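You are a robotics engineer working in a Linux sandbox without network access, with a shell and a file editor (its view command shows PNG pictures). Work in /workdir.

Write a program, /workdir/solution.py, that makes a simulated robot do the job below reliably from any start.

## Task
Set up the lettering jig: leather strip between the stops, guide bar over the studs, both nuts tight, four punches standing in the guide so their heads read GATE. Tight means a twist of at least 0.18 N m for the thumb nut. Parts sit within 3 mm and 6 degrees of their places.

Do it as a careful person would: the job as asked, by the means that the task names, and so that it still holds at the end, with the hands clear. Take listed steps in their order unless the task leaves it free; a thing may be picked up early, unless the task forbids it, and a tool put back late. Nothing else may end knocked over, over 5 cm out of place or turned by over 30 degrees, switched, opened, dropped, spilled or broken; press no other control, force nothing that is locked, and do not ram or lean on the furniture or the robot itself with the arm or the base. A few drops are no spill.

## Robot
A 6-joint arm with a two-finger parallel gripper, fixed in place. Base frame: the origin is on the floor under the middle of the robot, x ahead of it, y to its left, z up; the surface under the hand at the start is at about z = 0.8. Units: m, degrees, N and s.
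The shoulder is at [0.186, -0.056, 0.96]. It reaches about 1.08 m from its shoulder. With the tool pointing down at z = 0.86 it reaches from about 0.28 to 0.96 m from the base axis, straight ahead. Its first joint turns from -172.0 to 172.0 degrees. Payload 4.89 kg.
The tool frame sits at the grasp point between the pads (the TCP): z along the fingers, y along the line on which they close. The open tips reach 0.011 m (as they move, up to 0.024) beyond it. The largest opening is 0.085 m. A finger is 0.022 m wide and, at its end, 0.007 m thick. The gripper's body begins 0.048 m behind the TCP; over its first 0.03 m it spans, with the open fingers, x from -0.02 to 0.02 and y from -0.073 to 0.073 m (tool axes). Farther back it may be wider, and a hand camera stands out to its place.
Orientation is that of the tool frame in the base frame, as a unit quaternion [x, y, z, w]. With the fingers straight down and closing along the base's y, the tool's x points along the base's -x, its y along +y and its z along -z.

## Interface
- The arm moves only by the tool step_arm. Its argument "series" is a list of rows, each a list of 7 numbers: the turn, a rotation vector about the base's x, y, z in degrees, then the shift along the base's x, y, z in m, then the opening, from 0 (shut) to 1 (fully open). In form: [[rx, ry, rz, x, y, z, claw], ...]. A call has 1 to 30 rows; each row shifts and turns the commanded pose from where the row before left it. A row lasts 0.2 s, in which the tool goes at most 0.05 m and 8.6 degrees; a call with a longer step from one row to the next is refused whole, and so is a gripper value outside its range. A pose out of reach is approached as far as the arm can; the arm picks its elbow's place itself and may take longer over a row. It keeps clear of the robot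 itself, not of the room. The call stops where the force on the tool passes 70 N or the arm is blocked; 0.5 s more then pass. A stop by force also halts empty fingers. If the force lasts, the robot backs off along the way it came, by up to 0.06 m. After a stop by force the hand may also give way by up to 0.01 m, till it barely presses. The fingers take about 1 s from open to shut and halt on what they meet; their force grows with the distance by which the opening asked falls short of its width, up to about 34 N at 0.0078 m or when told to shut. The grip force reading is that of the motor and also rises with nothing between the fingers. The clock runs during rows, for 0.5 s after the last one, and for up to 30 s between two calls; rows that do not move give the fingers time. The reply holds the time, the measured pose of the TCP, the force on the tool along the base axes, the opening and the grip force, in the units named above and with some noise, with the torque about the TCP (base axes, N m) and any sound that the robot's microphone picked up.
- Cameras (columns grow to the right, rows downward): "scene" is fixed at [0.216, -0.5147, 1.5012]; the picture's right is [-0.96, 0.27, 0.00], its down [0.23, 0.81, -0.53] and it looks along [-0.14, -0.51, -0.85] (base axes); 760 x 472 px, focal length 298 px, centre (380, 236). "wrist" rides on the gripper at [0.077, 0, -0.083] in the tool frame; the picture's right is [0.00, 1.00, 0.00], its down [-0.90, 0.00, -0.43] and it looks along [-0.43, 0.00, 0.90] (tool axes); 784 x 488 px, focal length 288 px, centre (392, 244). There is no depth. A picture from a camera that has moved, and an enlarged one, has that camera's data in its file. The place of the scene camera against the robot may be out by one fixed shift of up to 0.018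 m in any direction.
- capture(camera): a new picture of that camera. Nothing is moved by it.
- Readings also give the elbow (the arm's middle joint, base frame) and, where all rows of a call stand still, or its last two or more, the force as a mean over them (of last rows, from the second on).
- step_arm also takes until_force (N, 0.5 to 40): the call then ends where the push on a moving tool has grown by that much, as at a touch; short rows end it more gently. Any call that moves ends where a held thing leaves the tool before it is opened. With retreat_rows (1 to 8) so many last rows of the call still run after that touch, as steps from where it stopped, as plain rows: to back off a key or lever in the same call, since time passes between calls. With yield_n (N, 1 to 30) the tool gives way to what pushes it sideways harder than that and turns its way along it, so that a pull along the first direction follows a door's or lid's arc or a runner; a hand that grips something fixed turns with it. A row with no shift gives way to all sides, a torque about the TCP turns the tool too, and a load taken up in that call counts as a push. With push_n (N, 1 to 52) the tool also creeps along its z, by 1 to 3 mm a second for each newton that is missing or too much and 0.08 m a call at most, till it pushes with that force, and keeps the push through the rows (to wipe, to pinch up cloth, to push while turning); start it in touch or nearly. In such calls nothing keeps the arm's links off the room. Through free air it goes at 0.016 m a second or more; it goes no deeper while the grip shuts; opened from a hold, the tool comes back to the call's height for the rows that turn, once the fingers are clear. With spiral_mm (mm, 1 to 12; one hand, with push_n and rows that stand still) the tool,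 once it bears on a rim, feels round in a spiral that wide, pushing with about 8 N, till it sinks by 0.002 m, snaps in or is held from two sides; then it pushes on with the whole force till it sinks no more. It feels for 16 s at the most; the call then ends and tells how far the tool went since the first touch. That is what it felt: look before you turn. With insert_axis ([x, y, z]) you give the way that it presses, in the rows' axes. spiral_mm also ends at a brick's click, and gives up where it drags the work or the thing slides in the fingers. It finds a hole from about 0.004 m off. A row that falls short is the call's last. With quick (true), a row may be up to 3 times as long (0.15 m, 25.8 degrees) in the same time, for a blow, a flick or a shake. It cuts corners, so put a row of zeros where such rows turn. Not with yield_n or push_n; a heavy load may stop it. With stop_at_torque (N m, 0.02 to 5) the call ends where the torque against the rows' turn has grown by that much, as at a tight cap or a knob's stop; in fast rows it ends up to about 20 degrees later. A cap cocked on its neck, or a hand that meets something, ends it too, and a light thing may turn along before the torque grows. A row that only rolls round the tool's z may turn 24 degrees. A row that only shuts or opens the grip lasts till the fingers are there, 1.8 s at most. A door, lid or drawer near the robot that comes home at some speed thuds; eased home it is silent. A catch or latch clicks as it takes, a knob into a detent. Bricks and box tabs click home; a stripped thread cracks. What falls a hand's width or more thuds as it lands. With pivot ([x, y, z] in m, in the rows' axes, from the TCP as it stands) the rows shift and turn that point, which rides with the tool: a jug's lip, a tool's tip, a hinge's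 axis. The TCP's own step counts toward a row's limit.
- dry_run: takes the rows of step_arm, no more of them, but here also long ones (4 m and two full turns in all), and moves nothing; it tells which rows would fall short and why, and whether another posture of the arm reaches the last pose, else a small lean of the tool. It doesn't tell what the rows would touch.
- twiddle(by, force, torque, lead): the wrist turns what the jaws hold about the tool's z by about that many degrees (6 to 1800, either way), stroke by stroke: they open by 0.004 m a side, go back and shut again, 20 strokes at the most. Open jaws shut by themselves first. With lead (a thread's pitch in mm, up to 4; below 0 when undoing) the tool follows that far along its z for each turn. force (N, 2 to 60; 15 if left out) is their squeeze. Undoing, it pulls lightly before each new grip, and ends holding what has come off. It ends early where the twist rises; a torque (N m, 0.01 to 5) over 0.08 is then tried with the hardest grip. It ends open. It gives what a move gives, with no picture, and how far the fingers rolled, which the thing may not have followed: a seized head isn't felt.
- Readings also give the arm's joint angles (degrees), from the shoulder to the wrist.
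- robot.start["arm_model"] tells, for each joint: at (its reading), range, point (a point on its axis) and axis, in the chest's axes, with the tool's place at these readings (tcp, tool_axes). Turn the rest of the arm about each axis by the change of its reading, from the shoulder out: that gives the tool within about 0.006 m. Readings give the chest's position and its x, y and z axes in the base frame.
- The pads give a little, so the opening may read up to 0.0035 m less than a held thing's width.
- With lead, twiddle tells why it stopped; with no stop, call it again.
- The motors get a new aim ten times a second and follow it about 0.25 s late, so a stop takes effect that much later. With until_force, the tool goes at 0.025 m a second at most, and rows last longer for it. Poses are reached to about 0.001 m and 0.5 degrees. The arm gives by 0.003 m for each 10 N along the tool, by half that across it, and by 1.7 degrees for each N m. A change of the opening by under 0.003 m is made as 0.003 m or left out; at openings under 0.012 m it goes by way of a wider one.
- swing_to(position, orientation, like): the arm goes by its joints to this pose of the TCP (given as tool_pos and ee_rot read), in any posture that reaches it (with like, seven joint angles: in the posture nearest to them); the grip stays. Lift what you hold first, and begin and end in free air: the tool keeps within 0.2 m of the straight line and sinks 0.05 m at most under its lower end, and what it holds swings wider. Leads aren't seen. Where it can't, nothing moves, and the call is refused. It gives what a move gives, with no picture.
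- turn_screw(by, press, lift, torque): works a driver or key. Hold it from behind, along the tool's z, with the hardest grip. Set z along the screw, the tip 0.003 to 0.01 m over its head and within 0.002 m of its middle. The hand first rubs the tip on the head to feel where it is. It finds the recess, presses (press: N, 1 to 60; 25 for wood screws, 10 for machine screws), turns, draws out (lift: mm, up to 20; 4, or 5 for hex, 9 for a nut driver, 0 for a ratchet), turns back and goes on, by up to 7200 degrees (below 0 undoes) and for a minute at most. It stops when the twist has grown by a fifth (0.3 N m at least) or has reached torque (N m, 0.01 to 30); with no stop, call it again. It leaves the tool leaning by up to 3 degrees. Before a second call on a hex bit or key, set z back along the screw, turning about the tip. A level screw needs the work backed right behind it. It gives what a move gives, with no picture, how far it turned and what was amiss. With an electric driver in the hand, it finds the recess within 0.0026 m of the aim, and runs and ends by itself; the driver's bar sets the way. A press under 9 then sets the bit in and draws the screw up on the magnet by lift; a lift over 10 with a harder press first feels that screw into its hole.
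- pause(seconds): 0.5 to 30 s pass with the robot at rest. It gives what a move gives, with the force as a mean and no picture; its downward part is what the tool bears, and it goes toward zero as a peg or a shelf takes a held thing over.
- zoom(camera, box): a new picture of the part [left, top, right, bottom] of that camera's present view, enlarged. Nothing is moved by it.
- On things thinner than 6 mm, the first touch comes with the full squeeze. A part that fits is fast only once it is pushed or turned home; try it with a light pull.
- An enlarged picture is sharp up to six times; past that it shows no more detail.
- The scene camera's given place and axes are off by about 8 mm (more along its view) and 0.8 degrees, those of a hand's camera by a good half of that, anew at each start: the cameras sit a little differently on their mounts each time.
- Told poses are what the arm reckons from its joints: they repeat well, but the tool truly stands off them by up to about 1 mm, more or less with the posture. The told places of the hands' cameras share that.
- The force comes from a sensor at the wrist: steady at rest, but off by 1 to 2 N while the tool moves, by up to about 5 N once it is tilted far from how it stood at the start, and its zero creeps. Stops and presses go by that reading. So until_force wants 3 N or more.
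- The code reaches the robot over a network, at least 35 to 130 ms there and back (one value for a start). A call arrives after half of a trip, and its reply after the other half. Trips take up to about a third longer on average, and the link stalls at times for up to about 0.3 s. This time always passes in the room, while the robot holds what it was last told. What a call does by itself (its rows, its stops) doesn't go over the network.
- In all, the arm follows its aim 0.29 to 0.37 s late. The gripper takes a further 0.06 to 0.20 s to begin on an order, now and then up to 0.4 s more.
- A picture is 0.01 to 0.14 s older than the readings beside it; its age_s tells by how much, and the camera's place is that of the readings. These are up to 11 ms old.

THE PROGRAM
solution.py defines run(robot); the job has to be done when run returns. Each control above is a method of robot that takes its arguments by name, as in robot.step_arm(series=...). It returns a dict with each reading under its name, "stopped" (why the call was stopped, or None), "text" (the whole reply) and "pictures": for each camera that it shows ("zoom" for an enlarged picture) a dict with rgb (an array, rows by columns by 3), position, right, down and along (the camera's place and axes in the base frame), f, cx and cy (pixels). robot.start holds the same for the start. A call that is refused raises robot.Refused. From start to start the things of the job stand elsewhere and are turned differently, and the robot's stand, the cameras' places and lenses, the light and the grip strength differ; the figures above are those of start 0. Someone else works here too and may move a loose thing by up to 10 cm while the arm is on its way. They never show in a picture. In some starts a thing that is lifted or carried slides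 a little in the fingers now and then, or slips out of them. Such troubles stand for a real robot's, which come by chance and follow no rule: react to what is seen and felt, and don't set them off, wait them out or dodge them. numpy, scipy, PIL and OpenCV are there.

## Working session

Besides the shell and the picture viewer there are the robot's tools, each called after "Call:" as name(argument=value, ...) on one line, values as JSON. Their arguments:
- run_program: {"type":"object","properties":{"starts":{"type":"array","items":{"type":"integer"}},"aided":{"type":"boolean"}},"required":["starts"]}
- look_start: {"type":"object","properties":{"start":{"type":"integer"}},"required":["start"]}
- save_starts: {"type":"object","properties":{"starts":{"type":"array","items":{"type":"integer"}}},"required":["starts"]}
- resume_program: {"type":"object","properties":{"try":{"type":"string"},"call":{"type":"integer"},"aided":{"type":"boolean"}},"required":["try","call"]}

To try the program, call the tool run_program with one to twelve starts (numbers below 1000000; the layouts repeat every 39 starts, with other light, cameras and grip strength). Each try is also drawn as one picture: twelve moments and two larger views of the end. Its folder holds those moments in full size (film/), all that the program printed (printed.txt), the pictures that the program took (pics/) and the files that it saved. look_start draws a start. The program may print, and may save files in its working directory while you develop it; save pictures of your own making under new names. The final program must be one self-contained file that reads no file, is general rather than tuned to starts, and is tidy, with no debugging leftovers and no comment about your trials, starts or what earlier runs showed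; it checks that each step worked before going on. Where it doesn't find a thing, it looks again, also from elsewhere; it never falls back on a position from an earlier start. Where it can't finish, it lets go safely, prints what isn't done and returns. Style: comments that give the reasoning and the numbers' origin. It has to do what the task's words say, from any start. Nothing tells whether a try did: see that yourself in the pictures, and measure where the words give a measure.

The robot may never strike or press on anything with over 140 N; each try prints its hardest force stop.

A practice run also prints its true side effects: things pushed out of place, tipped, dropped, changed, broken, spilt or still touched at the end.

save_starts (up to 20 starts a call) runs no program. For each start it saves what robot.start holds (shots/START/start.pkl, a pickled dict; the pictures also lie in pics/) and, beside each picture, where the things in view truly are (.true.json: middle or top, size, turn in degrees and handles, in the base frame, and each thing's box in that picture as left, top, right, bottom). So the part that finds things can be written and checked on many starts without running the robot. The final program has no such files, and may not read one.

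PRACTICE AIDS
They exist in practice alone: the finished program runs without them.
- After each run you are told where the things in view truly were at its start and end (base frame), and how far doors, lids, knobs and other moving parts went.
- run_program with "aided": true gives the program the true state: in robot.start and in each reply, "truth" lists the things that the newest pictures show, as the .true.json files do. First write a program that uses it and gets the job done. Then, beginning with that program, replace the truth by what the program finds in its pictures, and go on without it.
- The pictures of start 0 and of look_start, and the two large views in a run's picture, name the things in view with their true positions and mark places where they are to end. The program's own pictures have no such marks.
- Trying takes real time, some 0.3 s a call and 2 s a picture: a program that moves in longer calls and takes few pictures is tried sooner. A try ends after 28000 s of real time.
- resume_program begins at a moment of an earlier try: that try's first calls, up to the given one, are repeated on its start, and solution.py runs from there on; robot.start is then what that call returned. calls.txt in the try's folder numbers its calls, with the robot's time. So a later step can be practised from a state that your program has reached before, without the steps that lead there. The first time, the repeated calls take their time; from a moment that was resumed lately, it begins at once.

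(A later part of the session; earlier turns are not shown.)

View /workdir/v/a.png

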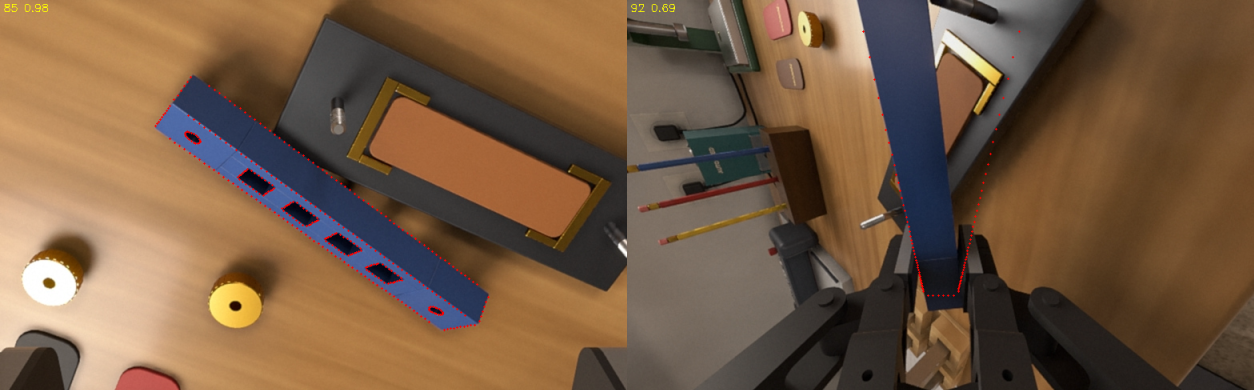

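```bash
cd /workdir && wc -l src/*.py && cat build.sh && cat src/a_base.py src/b_parts.py
```

```text
   264 src/a_base.py
   341 src/b_parts.py
   387 src/c_find.py
   227 src/d_hand.py
   315 src/e_bench.py
   441 src/f_handle.py
   264 src/g_job.py
    74 src/z_dev.py
  2313 total
#!/bin/sh
cd /workdir; if [ "$1" = final ]; then cat src/[a-y]_*.py > solution.py; else cat src/[a-z]_*.py "$@" > solution.py; fi; python3 -m py_compile solution.py && wc -l solution.py
"""Sets up the lettering jig: strip, guide bar, two thumb nuts, punches reading GATE.

Lengths are in metres, angles in degrees, poses are 4 x 4 matrices.
"""
import copy
import itertools
import re
from collections import Counter, namedtuple
from contextlib import suppress

import cv2
import numpy as np
from scipy.spatial.transform import Rotation

MM = 1e-3
DESK = 0.8                      # height of the desk, from the task's description


# ---------------------------------------------------------------- geometry

def pose(position=(0, 0, 0), rotation=None):
    T = np.eye(4)
    T[:3, 3] = position
    if rotation is not None:
        T[:3, :3] = rotation
    return T


def turn(rx=0.0, ry=0.0, rz=0.0):
    return pose(rotation=Rotation.from_rotvec([rx, ry, rz], degrees=True).as_matrix())


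def shift(x=0.0, y=0.0, z=0.0):
    return pose((x, y, z))


def flat(position, yaw):
    return pose(position) @ turn(rz=yaw)


def downward(position, yaw):
    """Tool pose with the fingers straight down and the camera's side towards yaw."""
    return flat(position, yaw) @ turn(rx=180)


def nudge(v):
    """Pose from a rotation vector (degrees) and a shift (mm)."""
    return pose(np.asarray(v[3:]) * MM) @ turn(*v[:3])


def inv(T):
    return np.linalg.inv(T)


def carry(T, points):
    return np.asarray(points) @ T[:3, :3].T + T[:3, 3]


def unit(v):
    return v / np.linalg.norm(v, axis=-1, keepdims=True)


def wrap(angle, period=360.0):
    return (angle + period / 2) % period - period / 2


def bearing(v):
    return float(np.degrees(np.arctan2(v[1], v[0])))


def heading(yaw):
    return np.array([np.cos(np.radians(yaw)), np.sin(np.radians(yaw)), 0.0])


def about(pivot, rotation):
    """The motion that turns things about this point."""
    return pose(pivot) @ rotation @ pose(-np.asarray(pivot))


def yaw_of(T):
    return bearing(T[:3, 0])


def tilt_of(T):
    return float(np.degrees(np.arccos(np.clip(T[2, 2], -1, 1))))


def aligned(T, yaw, period):
    """The same pose of a symmetric part, told with its x as near to `yaw` as can be."""
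    off = yaw - yaw_of(T)
    return T @ turn(rz=period * round(off / period) if period else off)


def turn_between(A, B):
    """Rotation vector, about the base axes, that takes pose A to pose B."""
    return Rotation.from_matrix(B[:3, :3] @ A[:3, :3].T).as_rotvec(degrees=True)


def swing(a, b):
    """Rotation vector of the shortest turn from direction a to direction b."""
    axis = np.cross(a, b)
    sine = np.linalg.norm(axis)
    return axis / max(sine, 1e-9) * np.degrees(np.arctan2(sine, np.dot(a, b)))


def apart(A, B):
    """Distance between two poses, seen from above."""
    return float(np.linalg.norm(A[:2, 3] - B[:2, 3]))


Box = namedtuple("Box", "pose lo hi")


def box(lo, hi, at=np.eye(4)):
    """Box from two opposite corners in mm."""
    return Box(at, np.minimum(lo, hi) * MM, np.maximum(lo, hi) * MM)


def placed(T, boxes):
    return [Box(T @ b.pose, b.lo, b.hi) for b in boxes]


def corners(boxes, margin=0.0):
    return np.vstack([carry(b.pose, list(itertools.product(*zip(b.lo - margin, b.hi + margin))))
                      for b in boxes])


def lowest(boxes):
    return corners(boxes)[:, 2].min()


def filled(boxes, step=0.004):
    """Points all through the boxes."""
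    grids = [np.meshgrid(*(np.linspace(lo, hi, int((hi - lo) / step) + 2)
                           for lo, hi in zip(b.lo, b.hi))) for b in boxes]
    return np.vstack([carry(b.pose, np.reshape(g, (3, -1)).T) for b, g in zip(boxes, grids)])


def clearance(points, boxes):
    """Each point's distance to the nearest of the boxes; negative inside one."""
    least = np.ones(len(points))
    for b in boxes:
        local = carry(inv(b.pose), points)
        out = np.maximum(b.lo - local, local - b.hi)
        gaps = np.linalg.norm(np.maximum(out, 0), axis=1) + np.minimum(out.max(1), 0)
        least = np.minimum(least, gaps)
    return least


def hidden(eye, points, boxes):
    """Which points lie behind (or inside) any of the boxes, seen from the eye."""
    out = np.zeros(len(points), bool)
    for b in boxes:
        to_box = inv(b.pose)
        start = carry(to_box, eye)
        ray = carry(to_box, points) - start
        ray[np.abs(ray) < 1e-9] = 1e-9
        # Shrunk a little, so that a box does not hide its own edges.
        t0, t1 = (b.lo + 0.3 * MM - start) / ray, (b.hi - 0.3 * MM - start) / ray
        enter, leave = np.minimum(t0, t1).max(1), np.maximum(t0, t1).min(1)
        out |= (enter < leave) & (enter < 1) & (leave > 0)
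    return out


# Maps have cells of 4 mm and go 1.4 m each way from the base; PLAN holds the cells' places.
CELL, CELLS = 0.004, 350
PLAN = np.dstack(np.meshgrid(*[np.arange(-CELLS, CELLS + 1) * CELL] * 2, [DESK], indexing="ij"))


def cells_of(points):
    index = np.rint(points[..., :2] / CELL).astype(int).clip(-CELLS, CELLS) + CELLS
    return index[..., 0], index[..., 1]


def relief(boxes, floor=DESK):
    """Map of the boxes' heights."""
    heights = np.full(PLAN.shape[:2], floor, np.float32)
    if boxes:
        points = filled(boxes, 0.003)
        np.maximum.at(heights, cells_of(points), points[:, 2])
    return heights


def room_in(free):
    """Map of the distance to the nearest cell that is not free."""
    return cv2.distanceTransform(free.astype(np.uint8), cv2.DIST_L2, 5) * CELL


def beside(boxes):
    """Map of the distance from the boxes, seen from above."""
    return room_in(relief(boxes) < DESK + MM)


def enclosed(area):
    """Map of the convex hull of an area."""
    hull = cv2.convexHull(np.argwhere(area)[:, ::-1].astype(np.int32))
    return cv2.fillConvexPoly(np.zeros(area.shape, np.uint8), hull, 1) > 0


def widened(image, cells):
    return cv2.dilate(image, cv2.getStructuringElement(cv2.MORPH_ELLIPSE, (2 * cells + 1,) * 2))


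# ---------------------------------------------------------------- pictures

class View:
    """A picture with its camera. `mount` corrects the camera's told place."""

    def __init__(self, picture, mount=np.eye(4), blockers=()):
        axes = np.column_stack([picture["right"], picture["down"], picture["along"]])
        self.told = pose(picture["position"], Rotation.from_matrix(axes).as_matrix())
        self.camera = self.told @ mount
        self.f = float(picture["f"])
        # cx and cy count from the picture's corner, array indices from a pixel's middle.
        self.centre = np.array([picture["cx"], picture["cy"]]) - 0.5
        self.rgb = np.asarray(picture["rgb"], np.float32)
        self.smooth = cv2.GaussianBlur(self.rgb, (0, 0), 0.8)
        self.size = np.array(self.rgb.shape[1::-1])
        self.blockers = list(blockers)

    @property
    def eye(self):
        return self.camera[:3, 3]

    def behind(self, boxes):
        """The same view, knowing that these boxes hide things too."""
        view = copy.copy(self)
        view.blockers = self.blockers + list(boxes)
        return view

    def project(self, points):
        q = (np.asarray(points) - self.eye) @ self.camera[:3, :3]
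        return q[..., :2] / np.maximum(q[..., 2:], 1e-6) * self.f + self.centre

    def onto(self, pixels, z):
        """Where the rays through these pixels meet the level z."""
        q = (np.asarray(pixels, float) - self.centre) / self.f
        ray = np.concatenate([q, np.ones_like(q[..., :1])], -1) @ self.camera[:3, :3].T
        return self.eye + ray * (z - self.eye[2]) / np.minimum(ray[..., 2:], -1e-6)

    def inside(self, pixels, margin=2):
        return ((pixels >= margin) & (pixels < self.size - margin)).all(-1)

    def sees(self, points):
        return self.inside(self.project(points)) & ~hidden(self.eye, points, self.blockers)

    def sample(self, pixels):
        grid = np.clip(pixels, -9, 9999).astype(np.float32).reshape(len(pixels), -1, 2)
        colours = cv2.remap(self.smooth, grid, None, cv2.INTER_LINEAR,
                            borderMode=cv2.BORDER_REPLICATE)
        return colours.reshape(*pixels.shape[:-1], 3)

    def colours(self, points):
        """Colours at those of the points that are in sight."""
        points = points[self.sees(points)]
        return self.sample(self.project(points)) if len(points) else np.zeros((0, 3))

    def pixel_size(self, point):
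        return float(np.linalg.norm(point - self.eye)) / self.f


def blueness(rgb):
    """Over 0.25 on the guide bar's paint, around 0 on grey and negative on wood."""
    return (rgb[..., 2] - np.maximum(rgb[..., 0], rgb[..., 1])) / (rgb[..., 2] + 20)


# ---------------------------------------------------------------- the parts
# Sizes in mm, measured in enlarged pictures from several sides. A part's frame sits
# in the middle of its underside, x along its length (a punch: along the letter's line).

PLATE = (95, 32, 15)            # half length, half width, top; it stands on 3 mm feet
STOP_TOP = 18.2                 # the brass stops leave a pocket of 108 x 34
STUD_X, STUD_TOP = 74, 53
STRIP = (52.5, 15.5, 4)
BAR = (90, 15, 18)
SOCKETS, SOCKET = (-39, -13, 13, 39), 7.5   # middles and half width of the square holes
NUT_R, NUT_TOP = 14, 16                     # a knurled wheel ...
HUB_R, NUT_HUB = 7.5, 5.5                   # ... on a narrower hub
PUNCH, DIE = (7, 7, 60), 2.2    # it ends in a narrower die
RACK_FLOOR = 5                  # the punches stand this high in their rack
BAR_SEAT = PLATE[2] + STRIP[2]  # the bar clamps the strip


def line(a, b, step=3.0):
    """Points and directions (rows of six) along an edge, short of its corners."""
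    a, b = np.array(a, float), np.array(b, float)
    n = max(int(np.linalg.norm(b - a) / step), 1)
    along = 0.04 + 0.92 * (np.arange(n)[:, None] + 0.5) / n
    return np.hstack([a + (b - a) * along, np.tile(unit(b - a), (n, 1))])


def arc(centre, radius, n, first=0.0, span=360.0):
    a = np.radians(first + span * (np.arange(n) + 0.5) / n)
    out = np.column_stack([np.cos(a), np.sin(a), 0 * a])
    return np.hstack([np.array(centre) + radius * out, np.cross([0, 0, 1], out)])


def rectangle(x0, x1, y0, y1, z, step=3.0):
    corners = [(x0, y0, z), (x1, y0, z), (x1, y1, z), (x0, y1, z)]
    return np.vstack([line(corners[k], corners[(k + 1) % 4], step) for k in range(4)])


def facing(outline, eye):
    """Where the wall under a counter-clockwise outline is turned to the eye."""
    return (np.cross(outline[:, 3:], [0, 0, 1]) * (eye - outline[:, :3])).sum(1) > 0


def lowered(outline, z):
    outline = outline.copy()
    outline[:, 2] = z
    return outline


def block_edges(half_x, half_y, top, eye, step, inner=True, foot=0.0, rounding=0.0):
    """A block's outline as the eye sees it and, with `inner`, the edges within that."""
    lo, hi = np.array([-half_x, -half_y, foot], float), np.array([half_x, half_y, top], float)
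    found = []
    for axis in range(3):
        across = [k for k in range(3) if k != axis]
        for signs in itertools.product((-1, 1), repeat=2):
            out = np.zeros(3)
            out[across] = signs
            a = np.where(out > 0, hi, lo)
            faces = sum((eye[k] - a[k]) * out[k] > 0 for k in across)
            if faces == 1 or (faces == 2 and inner):
                edge = line(a, np.where(np.arange(3) == axis, hi, a), step)
                if faces == 1:      # a rounded edge shows a little inside the sharp one
                    side = unit(np.cross(edge[:, :3] - eye, edge[:, 3:]))
                    edge[:, :3] += rounding * (side * np.sign(side @ out)[:, None] - out)
                found.append(edge)
    return np.vstack(found)


def flanks(x, radius, z0, z1, eye, step=2.0):
    """The two sides of an upright cylinder at (x, 0), as the eye sees them."""
    centre = np.array([x, 0.0, 0.0])
    out = unit((eye - centre) * [1, 1, 0])
    back = min(radius / np.linalg.norm((eye - centre)[:2]), 1.0)
    side = np.cross([0, 0, 1], out) * np.sqrt(1 - back ** 2)
    feet = [centre + radius * (back * out + s * side) for s in (1, -1)]
    return np.vstack([line(p + [0, 0, z0], p + [0, 0, z1], step) for p in feet])


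def stop_outlines():
    """Top edges of the two U-shaped stops: an end bar and two short side bars each."""
    parts = []
    for s in (1, -1):
        parts.append(rectangle(*sorted((54 * s, 59 * s)), -20.5, 20.5, STOP_TOP, 2.0))
        for t in (1, -1):
            side = rectangle(*sorted((38 * s, 54 * s)), *sorted((17 * t, 20.5 * t)), STOP_TOP, 2.0)
            parts.append(side[np.abs(side[:, 0]) < 53.9])
    edges = np.vstack(parts)
    joint = (np.abs(np.abs(edges[:, 0]) - 54) < 0.1) & (np.abs(edges[:, 1]) > 16.5)
    return edges[~joint]


def strip_outline(corner=6.0):
    x, y, z = STRIP[0] - corner, STRIP[1] - corner, STRIP[2]
    parts = [line((-x, -STRIP[1], z), (x, -STRIP[1], z), 2.0),
             line((STRIP[0], -y, z), (STRIP[0], y, z), 1.0),
             line((x, STRIP[1], z), (-x, STRIP[1], z), 2.0),
             line((-STRIP[0], y, z), (-STRIP[0], -y, z), 1.0)]
    for k, (sx, sy) in enumerate(((1, 1), (-1, 1), (-1, -1), (1, -1))):
        parts.append(arc((sx * x, sy * y, z), corner, 5, 90 * k, 90))
    return np.vstack(parts)


STOPS = stop_outlines()
STRIP_TOP = strip_outline()
BAR_HOLES = np.vstack(
    [rectangle(x - SOCKET, x + SOCKET, -SOCKET, SOCKET, BAR[2], 2.0) for x in SOCKETS]
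    + [arc((x, 0, BAR[2]), 3.8, 20) for x in (-STUD_X, STUD_X)])
NUT_BORE = arc((0, 0, NUT_TOP), 3.3, 32)
NUT_RIM = arc((0, 0, NUT_TOP - 0.4), NUT_R - 0.2, 64)
HUB_RIM = arc((0, 0, 0.2), HUB_R - 0.2, 32)
LABEL = rectangle(-6.4, 6.4, -6.4, 6.4, PUNCH[2], 1.0)     # white, on the punch's head


def jig_edges(eye):
    # Brass mirrors the dark plate, so only the stops' far edges are sure to show.
    return np.vstack(
        [block_edges(*PLATE, eye, 3.0, inner=False, foot=3, rounding=1.0),
         STOPS[~facing(STOPS, eye)]]
        + [flanks(x, 3.0, PLATE[2] + 3, STUD_TOP - 2, eye) for x in (-STUD_X, STUD_X)])


def strip_edges(eye):
    near = facing(STRIP_TOP, eye) == (eye[2] > 0)
    return np.vstack([STRIP_TOP[~near], lowered(STRIP_TOP[near], 0)])


def bar_edges(eye):
    holes = lowered(BAR_HOLES, BAR[2] * (eye[2] > 0))
    return np.vstack([block_edges(*BAR, eye, 3.0)] + [holes] * int(abs(unit(eye)[2]) > 0.2))


def nut_edges(eye):
    near = facing(NUT_RIM, eye)
    sides = flanks(0, NUT_R, NUT_HUB, NUT_TOP, eye)
    if eye[2] > NUT_TOP / 2:
        return np.vstack([sides, NUT_BORE, NUT_RIM[~near], lowered(NUT_RIM[near], NUT_HUB)])
    return np.vstack([sides, lowered(NUT_BORE, 0), HUB_RIM, NUT_RIM[near],
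                      lowered(NUT_RIM[~near], NUT_HUB)])


def label_edges(eye):
    return LABEL


def punch_edges(eye):
    return block_edges(*PUNCH, eye, 1.2, foot=DIE, rounding=0.3)


# ---------------------------------------------------------------- fitting edges

Fit = namedtuple("Fit", "pose support seen")
ON_DESK = (0, 0, 5, 10, 10, 0)      # freedom of a pose: degrees about, mm along x, y, z
ANYHOW = (8, 8, 8, 4, 4, 4)


def contrast(step):
    """A change of hue counts more than one of brightness: shadows and grain have little."""
    return np.linalg.norm(step + 1.5 * (step - step.mean(-1, keepdims=True)), axis=-1)


def in_picture(view, T, edges):
    """Pixel, direction and normal of a model's edge points at pose T."""
    pixel = view.project(carry(T, edges[:, :3] * MM))
    along = unit(view.project(carry(T, (edges[:, :3] + 0.1 * edges[:, 3:]) * MM)) - pixel + 1e-12)
    return pixel, along, along[:, ::-1] * [-1, 1]


def trace(view, T, model, reach):
    """Looks for the model's edges within `reach` mm of where pose T puts them.

    Gives the model's points that are in sight, the edge found for each (a pixel and a
    normal) and whether there was one.
    """
    edges = model(carry(inv(T), view.eye) / MM)
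    edges = edges[view.sees(carry(T, edges[:, :3] * MM))]
    local = edges[:, :3] * MM
    if not len(local):
        return local, np.zeros((0, 2)), np.zeros((0, 2)), np.zeros(0, bool)
    pixel, along, normal = in_picture(view, T, edges)
    span = max(reach * MM / view.pixel_size(carry(T, local.mean(0))), 1.5)
    offsets = np.arange(-np.ceil(span) - 1, np.ceil(span) + 1.1, 0.5)
    across = pixel[:, None] + normal[:, None] * offsets[None, :, None]
    profile = np.mean([view.sample(across + k * along[:, None]) for k in (-2, 0, 2)], 0)
    slope = contrast(profile[:, 2:] - profile[:, :-2])
    before, here, after = slope[:, :-2], slope[:, 1:-1], slope[:, 2:]
    offsets = offsets[2:-2]
    merit = np.sqrt(here) * np.exp(-0.5 * (offsets / span) ** 2)
    merit *= (here >= before) & (here > after) & (here > 4.0)
    best = np.arange(len(local)), merit.argmax(1)
    bend = np.minimum(before[best] - 2 * here[best] + after[best], -1e-6)
    offset = offsets[best[1]] + np.clip(0.25 * (before[best] - after[best]) / bend, -0.3, 0.3)
    return local, pixel + normal * offset[:, None], normal, merit[best] > 0


def solve(residuals, start, freedom, scale):
    """Robust least squares; `freedom` is how far each value may stray from zero."""
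    x, freedom = np.array(start, float), np.array(freedom, float)
    free = np.flatnonzero(freedom)
    for _ in range(4):
        r = residuals(x) / scale
        slopes = np.column_stack(
            [(residuals(x + 0.01 * (np.arange(len(x)) == k)) / scale - r) / 0.01 for k in free])
        # Neighbouring points of an edge err alike: ten count as one against `freedom`.
        weighted = slopes.T * (0.1 / (1 + r ** 2))
        prior = 1 / freedom[free] ** 2
        x[free] -= np.linalg.solve(weighted @ slopes + np.diag(prior),
                                   weighted @ r + prior * x[free])
    return x


def misfit(view, T, traced):
    """Distances (mm) between the model's points at pose T and the edges found for them."""
    local, pixel, normal, found = traced
    if not found.any():
        return np.zeros(0)
    world = carry(T, local[found])
    depth = np.linalg.norm(world - view.eye, axis=1)
    return ((view.project(world) - pixel[found]) * normal[found]).sum(1) * depth / view.f / MM


def support(views, model, T):
    """How clearly (0 to 1) the model's edges show at pose T, and how many points are in sight.

    Edges along the part and across it count half each: wood grain runs only one way.
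    """
    marks, ways = [], []
    for view in views:
        edges = model(carry(inv(T), view.eye) / MM)
        edges = edges[view.sees(carry(T, edges[:, :3] * MM))]
        if not len(edges):
            continue
        pixel, along, normal = in_picture(view, T, edges)
        near = max(0.5 * MM / view.pixel_size(T[:3, 3]), 1.0)
        spots = pixel[:, None] + normal[:, None] * np.linspace(-near, near, 5)[None, :, None]
        over, on = (contrast(view.sample(spots + d[:, None]) - view.sample(spots - d[:, None])) ** 2
                    for d in (1.5 * normal, 1.5 * along))
        # A step of 12 grey levels counts half.
        marks += list(((over - on) / (over + on + 12.0 ** 2)).max(1))
        ways += list(np.abs(edges[:, 3:]) > 0.7)
    if len(marks) < 16:
        return 0.0, 0
    marks, lengthwise = np.array(marks), max(np.transpose(ways), key=sum)
    halves = [marks[half].mean() for half in (lengthwise, ~lengthwise) if half.sum() >= 8]
    return float(np.mean(halves)), len(marks)


def refine(views, model, guess, freedom=ON_DESK, reaches=(3, 2, 1.2, 0.7, 0.5)):
    """Moves the guessed pose until the model's edges lie on those in the views.

    Gives that pose with its support.
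    """
    x = np.zeros(6)
    for reach in reaches:
        traces = [trace(v, guess @ nudge(x), model, reach) for v in views]
        if sum(t[3].sum() for t in traces) < 8:
            return Fit(guess, 0.0, 0)
        x = solve(lambda x: np.hstack([misfit(v, guess @ nudge(x), t)
                                       for v, t in zip(views, traces)]),
                  x, freedom, reach / 3)
    T = guess @ nudge(x)
    return Fit(T, *support(views, model, T))


def edge_directions(rgb, half):
    """Edge strength (0 to 1) times doubled direction; `half` grey levels a pixel count half."""
    rgb = rgb + 1.5 * (rgb - rgb.mean(2, keepdims=True))
    gx, gy = (cv2.Sobel(rgb, cv2.CV_32F, *d, scale=1 / 8) for d in ((1, 0), (0, 1)))
    xx, yy, xy = (gx * gx).sum(2), (gy * gy).sum(2), (gx * gy).sum(2)
    return np.dstack([xx - yy, 2 * xy]) / (xx + yy + half ** 2)[..., None]


def edge_field(view, centre, z, half, cell):
    """The edge directions in the picture laid flat on the level z."""
    steps = np.arange(-int(half / cell), int(half / cell) + 1) * cell
    x, y = np.meshgrid(centre[0] + steps, centre[1] + steps)
    pixels = view.project(np.dstack([x, y, np.full_like(x, z)]))
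    shrink = cell / view.pixel_size(np.array([centre[0], centre[1], z]))
    source = cv2.GaussianBlur(view.rgb, (0, 0), max(0.5 * shrink, 0.5))
    plan = cv2.remap(source, np.clip(pixels, -9, 9999).astype(np.float32), None,
                     cv2.INTER_LINEAR, borderMode=cv2.BORDER_REPLICATE)
    return (edge_directions(plan, 8.0) * view.inside(pixels)[..., None]).astype(np.float32), steps


def candidates(view, outline, base, centre, radius, yaws, cell, count=1):
    """The best places within `radius` of `centre` for a level outline, as (score, pose).

    `base` is the height of the part's underside. Turns are tried one by one, shifts all
    at once by correlation with the picture's edge directions.
    """
    extent = np.linalg.norm(outline[:, :2], axis=1).max() * MM
    rim = int(extent / cell) + 2
    field, steps = edge_field(view, centre, base + outline[:, 2].mean() * MM,
                              radius + (rim + 1) * cell, cell)
    steps = steps[rim:-rim]
    best = np.full((len(steps), len(steps)), -1.0, np.float32)
    best_yaw = np.zeros_like(best)
    for yaw in yaws:
        cells = np.rint(carry(turn(rz=yaw), outline[:, :3]) * MM / cell).astype(int) + rim
        doubled = 2 * (np.arctan2(outline[:, 4], outline[:, 3]) + np.radians(yaw + 90))
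        pattern = np.zeros((2 * rim + 1, 2 * rim + 1, 2), np.float32)
        np.add.at(pattern, (cells[:, 1], cells[:, 0]),
                  np.column_stack([np.cos(doubled), np.sin(doubled)]) / len(outline))
        score = cv2.matchTemplate(field, pattern, cv2.TM_CCORR)
        best_yaw[score > best] = yaw
        best = np.maximum(best, score)
    found = []
    for _ in range(count):
        row, column = np.unravel_index(best.argmax(), best.shape)
        at = (centre[0] + steps[column], centre[1] + steps[row], base)
        found.append((float(best[row, column]), flat(at, best_yaw[row, column])))
        cv2.circle(best, (int(column), int(row)), int(min(extent, 0.02) / cell), -1.0, -1)
    return found


def fit_mount(views, model, singles):
    """The camera's error on its mount, from views of one standing part from all sides.

    `singles` holds the part's pose as each view alone has it. Gives the error, the part's
    pose and the median misfit (mm).
    """
    x, guess = np.zeros(12), flat((*singles[0][:2, 3], DESK), yaw_of(singles[0]))

    def apply(x):
        for view in views:
            view.camera = view.told @ nudge(x[:6])
        return guess @ nudge(x[6:])

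    def residuals(x):
        T = apply(x)
        return np.hstack([misfit(v, T, t) for v, t in zip(views, traces)])

    traces = [trace(view, single, model, 0.7) for view, single in zip(views, singles)]
    freedom = (1.5, 1.5, 1.5, 8, 8, 8) + ON_DESK
    for scale in (5, 1, 0.3):
        x = solve(residuals, x, freedom, scale)
    for reach in (1.0, 0.7):
        T = apply(x)
        traces = [trace(v, T, model, reach) for v in views]
        x = solve(residuals, x, freedom, reach / 3)
    return nudge(x[:6]), apply(x), float(np.median(np.abs(residuals(x))))
```

```bash
cd /workdir && cat src/c_find.py
```

```text
# ---------------------------------------------------------------- recognising parts

def is_grey(colours):
    rgb = np.median(colours, 0)
    return np.ptp(rgb) < 0.25 * rgb.max() + 5


def is_blue(colours):
    return blueness(np.median(colours, 0)) > 0.1


def is_leather(colours):
    """Plain tan: unlike the red fob's, its green stands well over its blue."""
    red, green, blue = np.median(colours, 0)
    plain = np.median(np.abs(np.diff(np.log(colours[:, 1] + 5)))) < 0.06
    return plain and blue < 0.75 * red and 0 <= red - green < 3.2 * (green - blue)


def is_metal(colours):
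    """Brass and steel mirror the room, so they may be anything but blue."""
    return blueness(np.median(colours, 0)) < 0.08


def is_white(colours):
    rgb = np.median(colours, 0)
    return np.ptp(rgb) < 0.35 * rgb.max() and rgb.max() > 60


class Shape:
    """A kind of part.

    outline: its top edges as it stands upright; edges: those that an eye sees then, and
    body: those it sees in any pose; boxes: its bulk; face, hue: where to read its colour,
    and the test for that; period: the turn after which it looks the same (0: round);
    levels: likely heights of its underside over the desk (mm); sway: how far it may be
    expected to tilt about its x and y (degrees); toppled: its other ways of resting on
    the desk, each a quarter turn further from upright.
    """

    def __init__(self, outline, edges, boxes, face, hue, period, levels, sway,
                 body=None, toppled=()):
        self.outline, self.edges, self.body, self.boxes = outline, edges, body or edges, boxes
        self.face, self.hue = face[:, :3] * MM, hue
        self.period, self.levels = period, DESK + np.array(levels) * MM
        self.freedom = (*sway, 5, 10, 10, 8)
        self.rests = [np.eye(4), *toppled]
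        self.top = np.array([0, 0, outline[:, 2].mean() * MM])
        self.middle = corners(boxes[:1]).mean(0)
        self.flip = about(self.middle, turn(rx=180))
        self.radius = np.linalg.norm(outline[:, :2], axis=1).max() * MM
        # One for each pair of opposite faces.
        self.normals = np.array([(0, 0, 1), *map(heading, range(0, 180, 90 if period else 15))])

    def coloured(self, view, T):
        colours = view.colours(carry(T, self.face))
        return len(colours) > 0.2 * len(self.face) and self.hue(colours)

    def yaws(self, cell, around=None):
        """Turns to try, so close that no edge moves by more than about a cell."""
        if not self.period:
            return [0.0 if around is None else around]
        step = min(np.degrees(1.3 * cell / self.radius), 6.0)
        if around is None:
            return np.arange(0, self.period, step)
        return around + step * np.arange(-int(9 / step), int(9 / step) + 1)


def block(half_x, half_y, top, foot=0):
    return box((-half_x, -half_y, foot), (half_x, half_y, top))


A_JIG = Shape(np.vstack([rectangle(-PLATE[0], PLATE[0], -PLATE[1], PLATE[1], PLATE[2]), STOPS]),
              jig_edges,
              [block(*PLATE)] + [box((x - 3, -3, 0), (x + 3, 3, STUD_TOP)) for x in (-STUD_X, STUD_X)],
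              rectangle(-85, 85, -27, 27, PLATE[2]), is_grey, 180, [0], (0, 0))
A_STRIP = Shape(STRIP_TOP, strip_edges, [block(*STRIP)],
                rectangle(-42, 42, -8, 8, STRIP[2]), is_leather, 180, [10, 0, 18], (1, 5))
A_BAR = Shape(np.vstack([rectangle(-BAR[0], BAR[0], -BAR[1], BAR[1], BAR[2]), BAR_HOLES]),
              bar_edges, [block(*BAR)],
              rectangle(-85, 85, -11, 11, BAR[2]), is_blue, 180, [0, 10, 19, 35], (5, 5))
A_NUT = Shape(np.vstack([NUT_BORE, NUT_RIM]), nut_edges,
              [block(NUT_R, NUT_R * 0.42, NUT_TOP)._replace(pose=turn(rz=a))
               for a in (0, 45, 90, 135)],
              arc((0, 0, NUT_TOP), 9, 12), is_metal, 0, [0], (2, 2),
              toppled=[shift(-(NUT_HUB + NUT_TOP) / 2 * MM, 0, (NUT_R - 1) * MM) @ turn(ry=90),
                       shift(z=NUT_TOP * MM) @ turn(ry=180)])
# Steel mirrors the desk, so a standing punch is known by its label alone.
A_PUNCH = Shape(LABEL, label_edges, [block(*PUNCH, foot=DIE), block(6, 6, DIE)],
                rectangle(-5.7, 5.7, -5.7, 5.7, PUNCH[2], 2), is_white, 90, [RACK_FLOOR], (0, 0),
                body=punch_edges,
                toppled=[shift(-PUNCH[2] / 2 * MM, 0, PUNCH[0] * MM) @ turn(ry=90)])

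WORD = "GATE"
NUTS = ("first nut", "second nut")
SHAPES = {"jig": A_JIG, "strip": A_STRIP, "bar": A_BAR,
          **dict.fromkeys(NUTS, A_NUT), **dict.fromkeys(WORD, A_PUNCH)}

Seen = namedtuple("Seen", "shape pose")


def bulk(seen):
    return placed(seen.pose, seen.shape.boxes)


def solid(seen):
    """Points all through a part, 2 mm apart; a nut's boxes are cut to its wheel and hub."""
    points = filled(seen.shape.boxes, 0.002)
    if seen.shape is A_NUT:
        x, y, z = points.T / MM
        points = points[np.hypot(x, y) < np.where(z > NUT_HUB, NUT_R, HUB_R)]
    return carry(seen.pose, points)


def top_of(seen):
    return carry(seen.pose, seen.shape.top)


def middle_of(seen):
    return carry(seen.pose, seen.shape.middle)


def normals_of(seen):
    return seen.shape.normals @ seen.pose[:3, :3].T


def upright(seen):
    """A punch may lean by some 15 degrees in the rack's wide holes."""
    return tilt_of(seen.pose) < 20


def guesses(view, shape, point, radius, cell, levels, yaw=None, count=1):
    """Places near the line of sight to `point` where outline and colour suit the shape."""
    found = []
    for level in levels:
        centre = view.onto(view.project(point), level + shape.top[2])
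        found += candidates(view, shape.outline, level, centre, radius,
                            shape.yaws(cell, yaw), cell, count)
    kept = []
    for score, T in sorted(found, key=lambda guess: -guess[0]):
        # Of the same thing, guessed at several levels, the best guess is enough.
        pixel = view.project(carry(T, shape.top))
        again = any(np.linalg.norm(view.project(carry(K, shape.top)) - pixel)
                    * view.pixel_size(T[:3, 3]) < 0.5 * shape.radius for _, K in kept)
        if not again and shape.coloured(view, T):
            kept.append((score, T))
    return kept


def crossing(eyes, points):
    """The point nearest to the lines from the eyes through the points."""
    across = [np.eye(3) - np.outer(d, d) for d in unit(np.array(points) - eyes)]
    return np.linalg.solve(sum(across), sum(a @ eye for a, eye in zip(across, eyes)))


def right_way_up(views, shape, T):
    """The part at pose T; a nut's outline is much the same upside down, but its hub shows."""
    if shape is A_NUT and T[2, 2] > 0.5 and support(views, lambda _: HUB_RIM, T @ shape.flip)[0] > 0.4:
        T = refine(views, nut_edges, T @ shape.flip, shape.freedom).pose
    return Seen(shape, T)


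def is_clear(views, shape, fit):
    """Whether the edges bear a fit out. Parts that are there reach 0.85 to 1, wood grain and
    print stay under 0.7. The edges of steel are fainter, and those of the strip on the shaded
    desk may be fainter still; but it is redder than the wood all round."""
    if shape is A_STRIP and 0.55 < fit.support <= 0.72:
        outward, redder = 1.5 * np.cross(STRIP_TOP[:, 3:], [0, 0, 1]), []
        for view in views:
            within, without = (carry(fit.pose, (STRIP_TOP[:, :3] + s * outward) * MM) for s in (-1, 2))
            ratio = (view.sample(view.project(within)) + 8) / (view.sample(view.project(without)) + 8)
            redder += list((ratio[:, 0] > 1.04 * ratio[:, 1])[view.sees(within)])
        return np.mean(redder) > 0.85
    return fit.support > (0.68 if shape is A_PUNCH and len(views) > 2 else 0.72)


def measure(views, near, radius=0.02):
    """An upright part's pose from one or two views, given roughly where it is; None if it
    is not there."""
    shape, yaw = near.shape, yaw_of(near.pose)
    found = [guesses(view, shape, top_of(near), radius, min(shape.radius / 16, 0.001),
                     [near.pose[2, 3]], yaw) for view in views]
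    starts = [near.pose]
    if all(found):
        tops = [carry(f[0][1], shape.top) for f in found]
        top = crossing([v.eye for v in views], tops) if len(views) > 1 else tops[0]
        starts.append(flat(top - shape.top,
                           np.mean([wrap(yaw_of(f[0][1]) - yaw) for f in found]) + yaw))
    freedom = shape.freedom
    if len(views) == 1:         # only a long part's size tells its distance
        freedom = ON_DESK if shape.radius < 0.04 else (*freedom[:5], 5)
    fit = max((refine(views, shape.edges, start, freedom) for start in starts),
              key=lambda fit: fit.support)
    if shape is A_STRIP and len(views) > 1:     # it may lean sideways on something
        leaning = max((refine(views, shape.edges, fit.pose @ turn(rx=a), ANYHOW) for a in (-25, 25)),
                      key=lambda fit: fit.support)
        fit = leaning if leaning.support > fit.support + 0.05 else fit
    there = (is_clear(views, shape, fit) and fit.pose[2, 3] > DESK - 0.012
             and any(shape.coloured(view, fit.pose) for view in views))
    return right_way_up(views, shape, fit.pose) if there else None


def bare_desk(views, sample):
    """Map of the bare desk: no view shows an edge there, it has the hue of the `sample`
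    area, and it hangs together with that area, which the floor does not.
    Also a map of where nothing stands higher than a punch, as a view shows wood past it."""
    hues, seen, edges = [], [], []
    for view in views:
        pixels = view.project(PLAN)
        light = np.log(view.sample(pixels) + 15)
        hues.append(cv2.blur(light - light.mean(2, keepdims=True), (3, 3)))
        shown = view.inside(pixels)
        shown[shown] = view.sees(PLAN[shown])
        seen.append(room_in(shown) > 0.012)
        # Grain and soft shadows change brightness by under 25 % a cell, and hue by 16 %.
        steps = cv2.morphologyEx(light.mean(2), cv2.MORPH_GRADIENT, np.ones((3, 3)))
        edges.append(seen[-1] & (steps > 0.25))
    hues, seen, edges = np.array(hues), np.array(seen), np.array(edges)
    wood = seen & (np.linalg.norm(hues - np.median(hues[seen & sample], 0), axis=3) < 0.16)
    bare = wood.any(0) & ~edges.any(0)
    overlooked = [room_in(plain)[cells_of(view.onto(view.project(PLAN + [0, 0, z]), DESK))] > 0.01
                  for view, plain in zip(views, wood & ~edges) for z in np.linspace(0, 0.07, 4)]
    _, patches = cv2.connectedComponents((room_in(bare) > 2.2 * CELL).astype(np.uint8))
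    joined = np.isin(patches, patches[sample & (patches > 0)])
    return (widened(joined.astype(np.uint8), 2) > 0,
            cv2.medianBlur(np.any(overlooked, 0).astype(np.uint8), 11) > 0)


def blue_spots(view):
    """Middles of the blue patches that have about the guide bar's size, the bluest first."""
    blue = blueness(view.smooth)
    mask = cv2.morphologyEx((blue > 0.2).astype(np.uint8), cv2.MORPH_CLOSE, np.ones((3, 3)))
    count, labels = cv2.connectedComponents(mask)
    spots = []
    for k in range(1, count):
        points = view.onto(np.argwhere(labels == k)[:, ::-1], DESK + 0.012)
        centre, sides, _ = cv2.minAreaRect(points[:, :2].astype(np.float32))
        # Seen at a slant, its 18 mm of height add to its width.
        if 0.12 < max(sides) < 0.23 and 0.02 < min(sides) < 0.08 and 0.3 < np.hypot(*centre) < 1.1:
            spots.append((-np.median(blue[labels == k]), *centre))
    return [np.array([x, y, DESK]) for _, x, y in sorted(spots)]


# ---------------------------------------------------------------- reading letters

# Middle lines of the letters' strokes, mm from the label's middle.
STROKES = {
    "G": [[(3.5, 2.9), (1.8, 4.1), (-0.5, 4.2), (-2.7, 3.1), (-3.9, 1), (-3.9, -1), (-2.7, -3.1),
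           (-0.5, -4.2), (1.8, -4.1), (3.7, -3.2), (3.7, -0.7), (0.9, -0.7)]],
    "A": [[(-3.9, -4.4), (0, 4.4), (3.9, -4.4)], [(-2.6, -2), (2.6, -2)]],
    "T": [[(-3.6, 4.2), (3.6, 4.2)], [(0, 4.2), (0, -4.4)]],
    "E": [[(3.3, 4.2), (-2.7, 4.2), (-2.7, -4.2), (3.3, -4.2)], [(-2.7, 0.2), (3.0, 0.2)]],
}


def glyph(letter):
    """The letter at four pixels to the millimetre, 11.5 mm square."""
    image = np.full((47, 47), 255, np.uint8)
    for stroke in STROKES[letter]:
        cv2.polylines(image, [np.rint(np.array(stroke) * 4 + 23).astype(np.int32)], False, 0, 6)
    return cv2.GaussianBlur(image.astype(np.float32), (0, 0), 1.5)


def read_letter(view, T):
    """The letter on the head of a punch at pose T (None if there is none), and that pose
    turned so that its x runs along the letter's line."""
    x, y = np.meshgrid(*[np.linspace(-7.25, 7.25, 59)] * 2)     # T may be 1.5 mm off
    label = np.dstack([x, y, np.full_like(x, PUNCH[2])]) * MM
    scores = []
    for spin in (0, 90, 180, 270):
        image = view.sample(view.project(carry(T @ turn(rz=spin), label))).mean(2)
        image = cv2.GaussianBlur(image, (0, 0), 1.5)
        scores += [(cv2.matchTemplate(image, glyph(letter), cv2.TM_CCOEFF_NORMED).max(),
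                    letter, spin) for letter in WORD]
    score, letter, spin = max(scores)
    # The right letter correlates by 0.8 and more, a wrong one by under 0.65.
    return (letter if score > 0.72 else None), T @ turn(rz=spin)


# ---------------------------------------------------------------- parts that have fallen

DIRECTIONS = 12                 # edges are sorted into so many


def edge_maps(view, pixel_size, reaches, masked):
    """For each direction, how well an edge that runs so is borne out at each pixel: by
    edges within `reaches` mm, beyond what grain and clutter give anywhere around."""
    free = np.pad(np.ones(view.size[::-1] - 2, np.float32), 1)
    for b in masked:
        outline = view.project(corners([b], MM)).clip(-5000, 5000).astype(np.int32)
        cv2.fillConvexPoly(free, cv2.convexHull(outline), 0)
    field, maps = edge_directions(view.smooth, 4.0), []
    for doubled in np.arange(DIRECTIONS) * 360 / DIRECTIONS:
        sharp = (np.maximum(field @ -heading(doubled)[:2], 0) ** 2 * free).astype(np.float32)
        near = np.mean([widened(sharp, int(reach * MM / pixel_size)) for reach in reaches], 0)
        maps.append((near - 0.7 * cv2.blur(near, (int(0.03 / pixel_size),) * 2)) * free)
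    return np.array(maps)


class Scatter:
    """Finds a part that may lie in any way: poses are strewn over the desk and the things
    on it, and those whose edges show best in all views climb to where they show better."""

    def __init__(self, views, shape):
        self.views, self.shape = views, shape
        self.random = np.random.default_rng(0)
        # Forty of the part's edge points, from its middle, for each of 400 lines of sight.
        self.sights = unit(self.random.normal(size=(400, 3)))
        models = [shape.body(shape.middle / MM + 300 * sight) for sight in self.sights]
        edges = np.array([m[np.linspace(0, len(m) - 1, 40).astype(int)] for m in models])
        self.points, self.ways = edges[..., :3] * MM - shape.middle, edges[..., 3:]

    def merit(self, turns, places, maps):
        total = 0
        for view, edge_map in zip(self.views, maps):
            axes = view.camera[:3, :3]
            rows, middles = turns.transpose(0, 2, 1) @ axes, (places - view.eye) @ axes
            sight = (self.sights @ (rows @ -middles[..., None])[..., 0].T).argmax(0)
            points, ways = self.points[sight] @ rows + middles[:, None], self.ways[sight] @ rows
            rays = points[..., :2] / points[..., 2:]
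            ways = ways[..., :2] - rays * ways[..., 2:]
            way = np.rint(np.arctan2(ways[..., 1], ways[..., 0]) * DIRECTIONS / np.pi).astype(int)
            pixels = np.rint(rays * view.f + view.centre).astype(int).clip(0, view.size - 1)
            total = total + edge_map[way % DIRECTIONS, pixels[..., 1], pixels[..., 0]].mean(1)
        return total

    def strewn(self, centre, radius, heights, count):
        """Poses at rest or leaning, let down until they touch what is under them."""
        random, shape = self.random, self.shape
        rests = random.choice(2 * shape.rests + [turn(rx=90)], count)[:, :3, :3]
        leans = random.normal(size=(count, 3)) * random.choice([0, 0.2, 0.45], (count, 1))
        spins = np.outer(random.uniform(0, 2 * np.pi, count), [0, 0, 1])
        turns = (Rotation.from_rotvec(spins) * Rotation.from_rotvec(leans)).as_matrix() @ rests
        places = centre + random.uniform(-radius, radius, (count, 3)) * [1, 1, 0]
        body = filled(shape.boxes[:1], max(0.012, shape.radius / 5)) - shape.middle
        points = body @ turns.transpose(0, 2, 1) + places[:, None]
        # It may also lie on something unknown, or be sunk in a hole.
        places[:, 2] += ((heights[cells_of(points)] - points[..., 2]).max(1)
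                         + random.choice([0, 0, 0.006, -0.006], count))
        return turns, places

    def find(self, centre, radius, obstacles, twins):
        """The likeliest poses near `centre`, clear of the known `twins` of the part."""
        turns, places = self.strewn(centre, radius, relief(obstacles), 80000)
        size = np.mean([view.pixel_size(centre) for view in self.views])
        extent = np.linalg.norm(self.points, axis=2).max()
        for reaches, rounds in (((1.5, 3, 5), ((2000, 3), (1000, 2), (500, 1.5))),
                                ((0.5, 1, 2), ((300, 1), (200, 0.7), (100, 0.5)))):
            maps = [edge_maps(view, size, reaches, twins) for view in self.views]
            merits = np.hstack([self.merit(turns[k:k + 4000], places[k:k + 4000], maps)
                                for k in range(0, len(places), 4000)])
            for count, stride in rounds:        # so many of the best take steps of so many mm
                best = np.argsort(-merits)[:count]
                turns, places, merits = turns[best], places[best], merits[best]
                for _ in range(12):
                    sway, slide = self.random.normal(size=(2, count, 3)) * stride * MM
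                    tried = (Rotation.from_rotvec(sway / extent).as_matrix() @ turns,
                             places + 0.7 * slide)
                    merit = self.merit(*tried, maps)
                    up = merit > merits
                    turns[up], places[up], merits[up] = tried[0][up], tried[1][up], merit[up]
        kept = []
        for k in np.argsort(-merits):
            if all(np.linalg.norm(places[k] - places[j]) > 0.004
                   or turns[k, :, 2] @ turns[j, :, 2] < 0.97 for j in kept):
                kept.append(k)
        return [pose(places[k], turns[k]) @ pose(-self.shape.middle) for k in kept[:10]]


def measure_fallen(views, shape, T):
    """The support for a part that lies about in pose T, and its pose; None if it is not there."""
    if T[2, 2] < 0 and shape is not A_NUT:      # the others' edges are alike either way up
        T = T @ shape.flip
    fit = refine(views, shape.body, T, ANYHOW, (2, 1.2, 0.7, 0.5))
    seen = right_way_up(views, shape, fit.pose)
    whole = sum(len(shape.body(carry(inv(fit.pose), view.eye) / MM)) for view in views)
    # The edges of steel are faint; but from above, a punch that lies mirrors nothing coloured.
    if shape is A_PUNCH:
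        axis = carry(fit.pose, line((0, 0, 5), (0, 0, PUNCH[2] - 5))[:, :3] * MM)
        coloured = upright(seen) or any(len(c) and is_grey(c)
                                        for c in (view.colours(axis) for view in views))
    else:
        coloured = any(shape.coloured(view, fit.pose) for view in views)
    there = (is_clear(views, shape, fit) and fit.seen > 0.45 * whole
             and coloured and middle_of(seen)[2] > DESK - 0.002)
    return (fit.support, seen) if there else None
```

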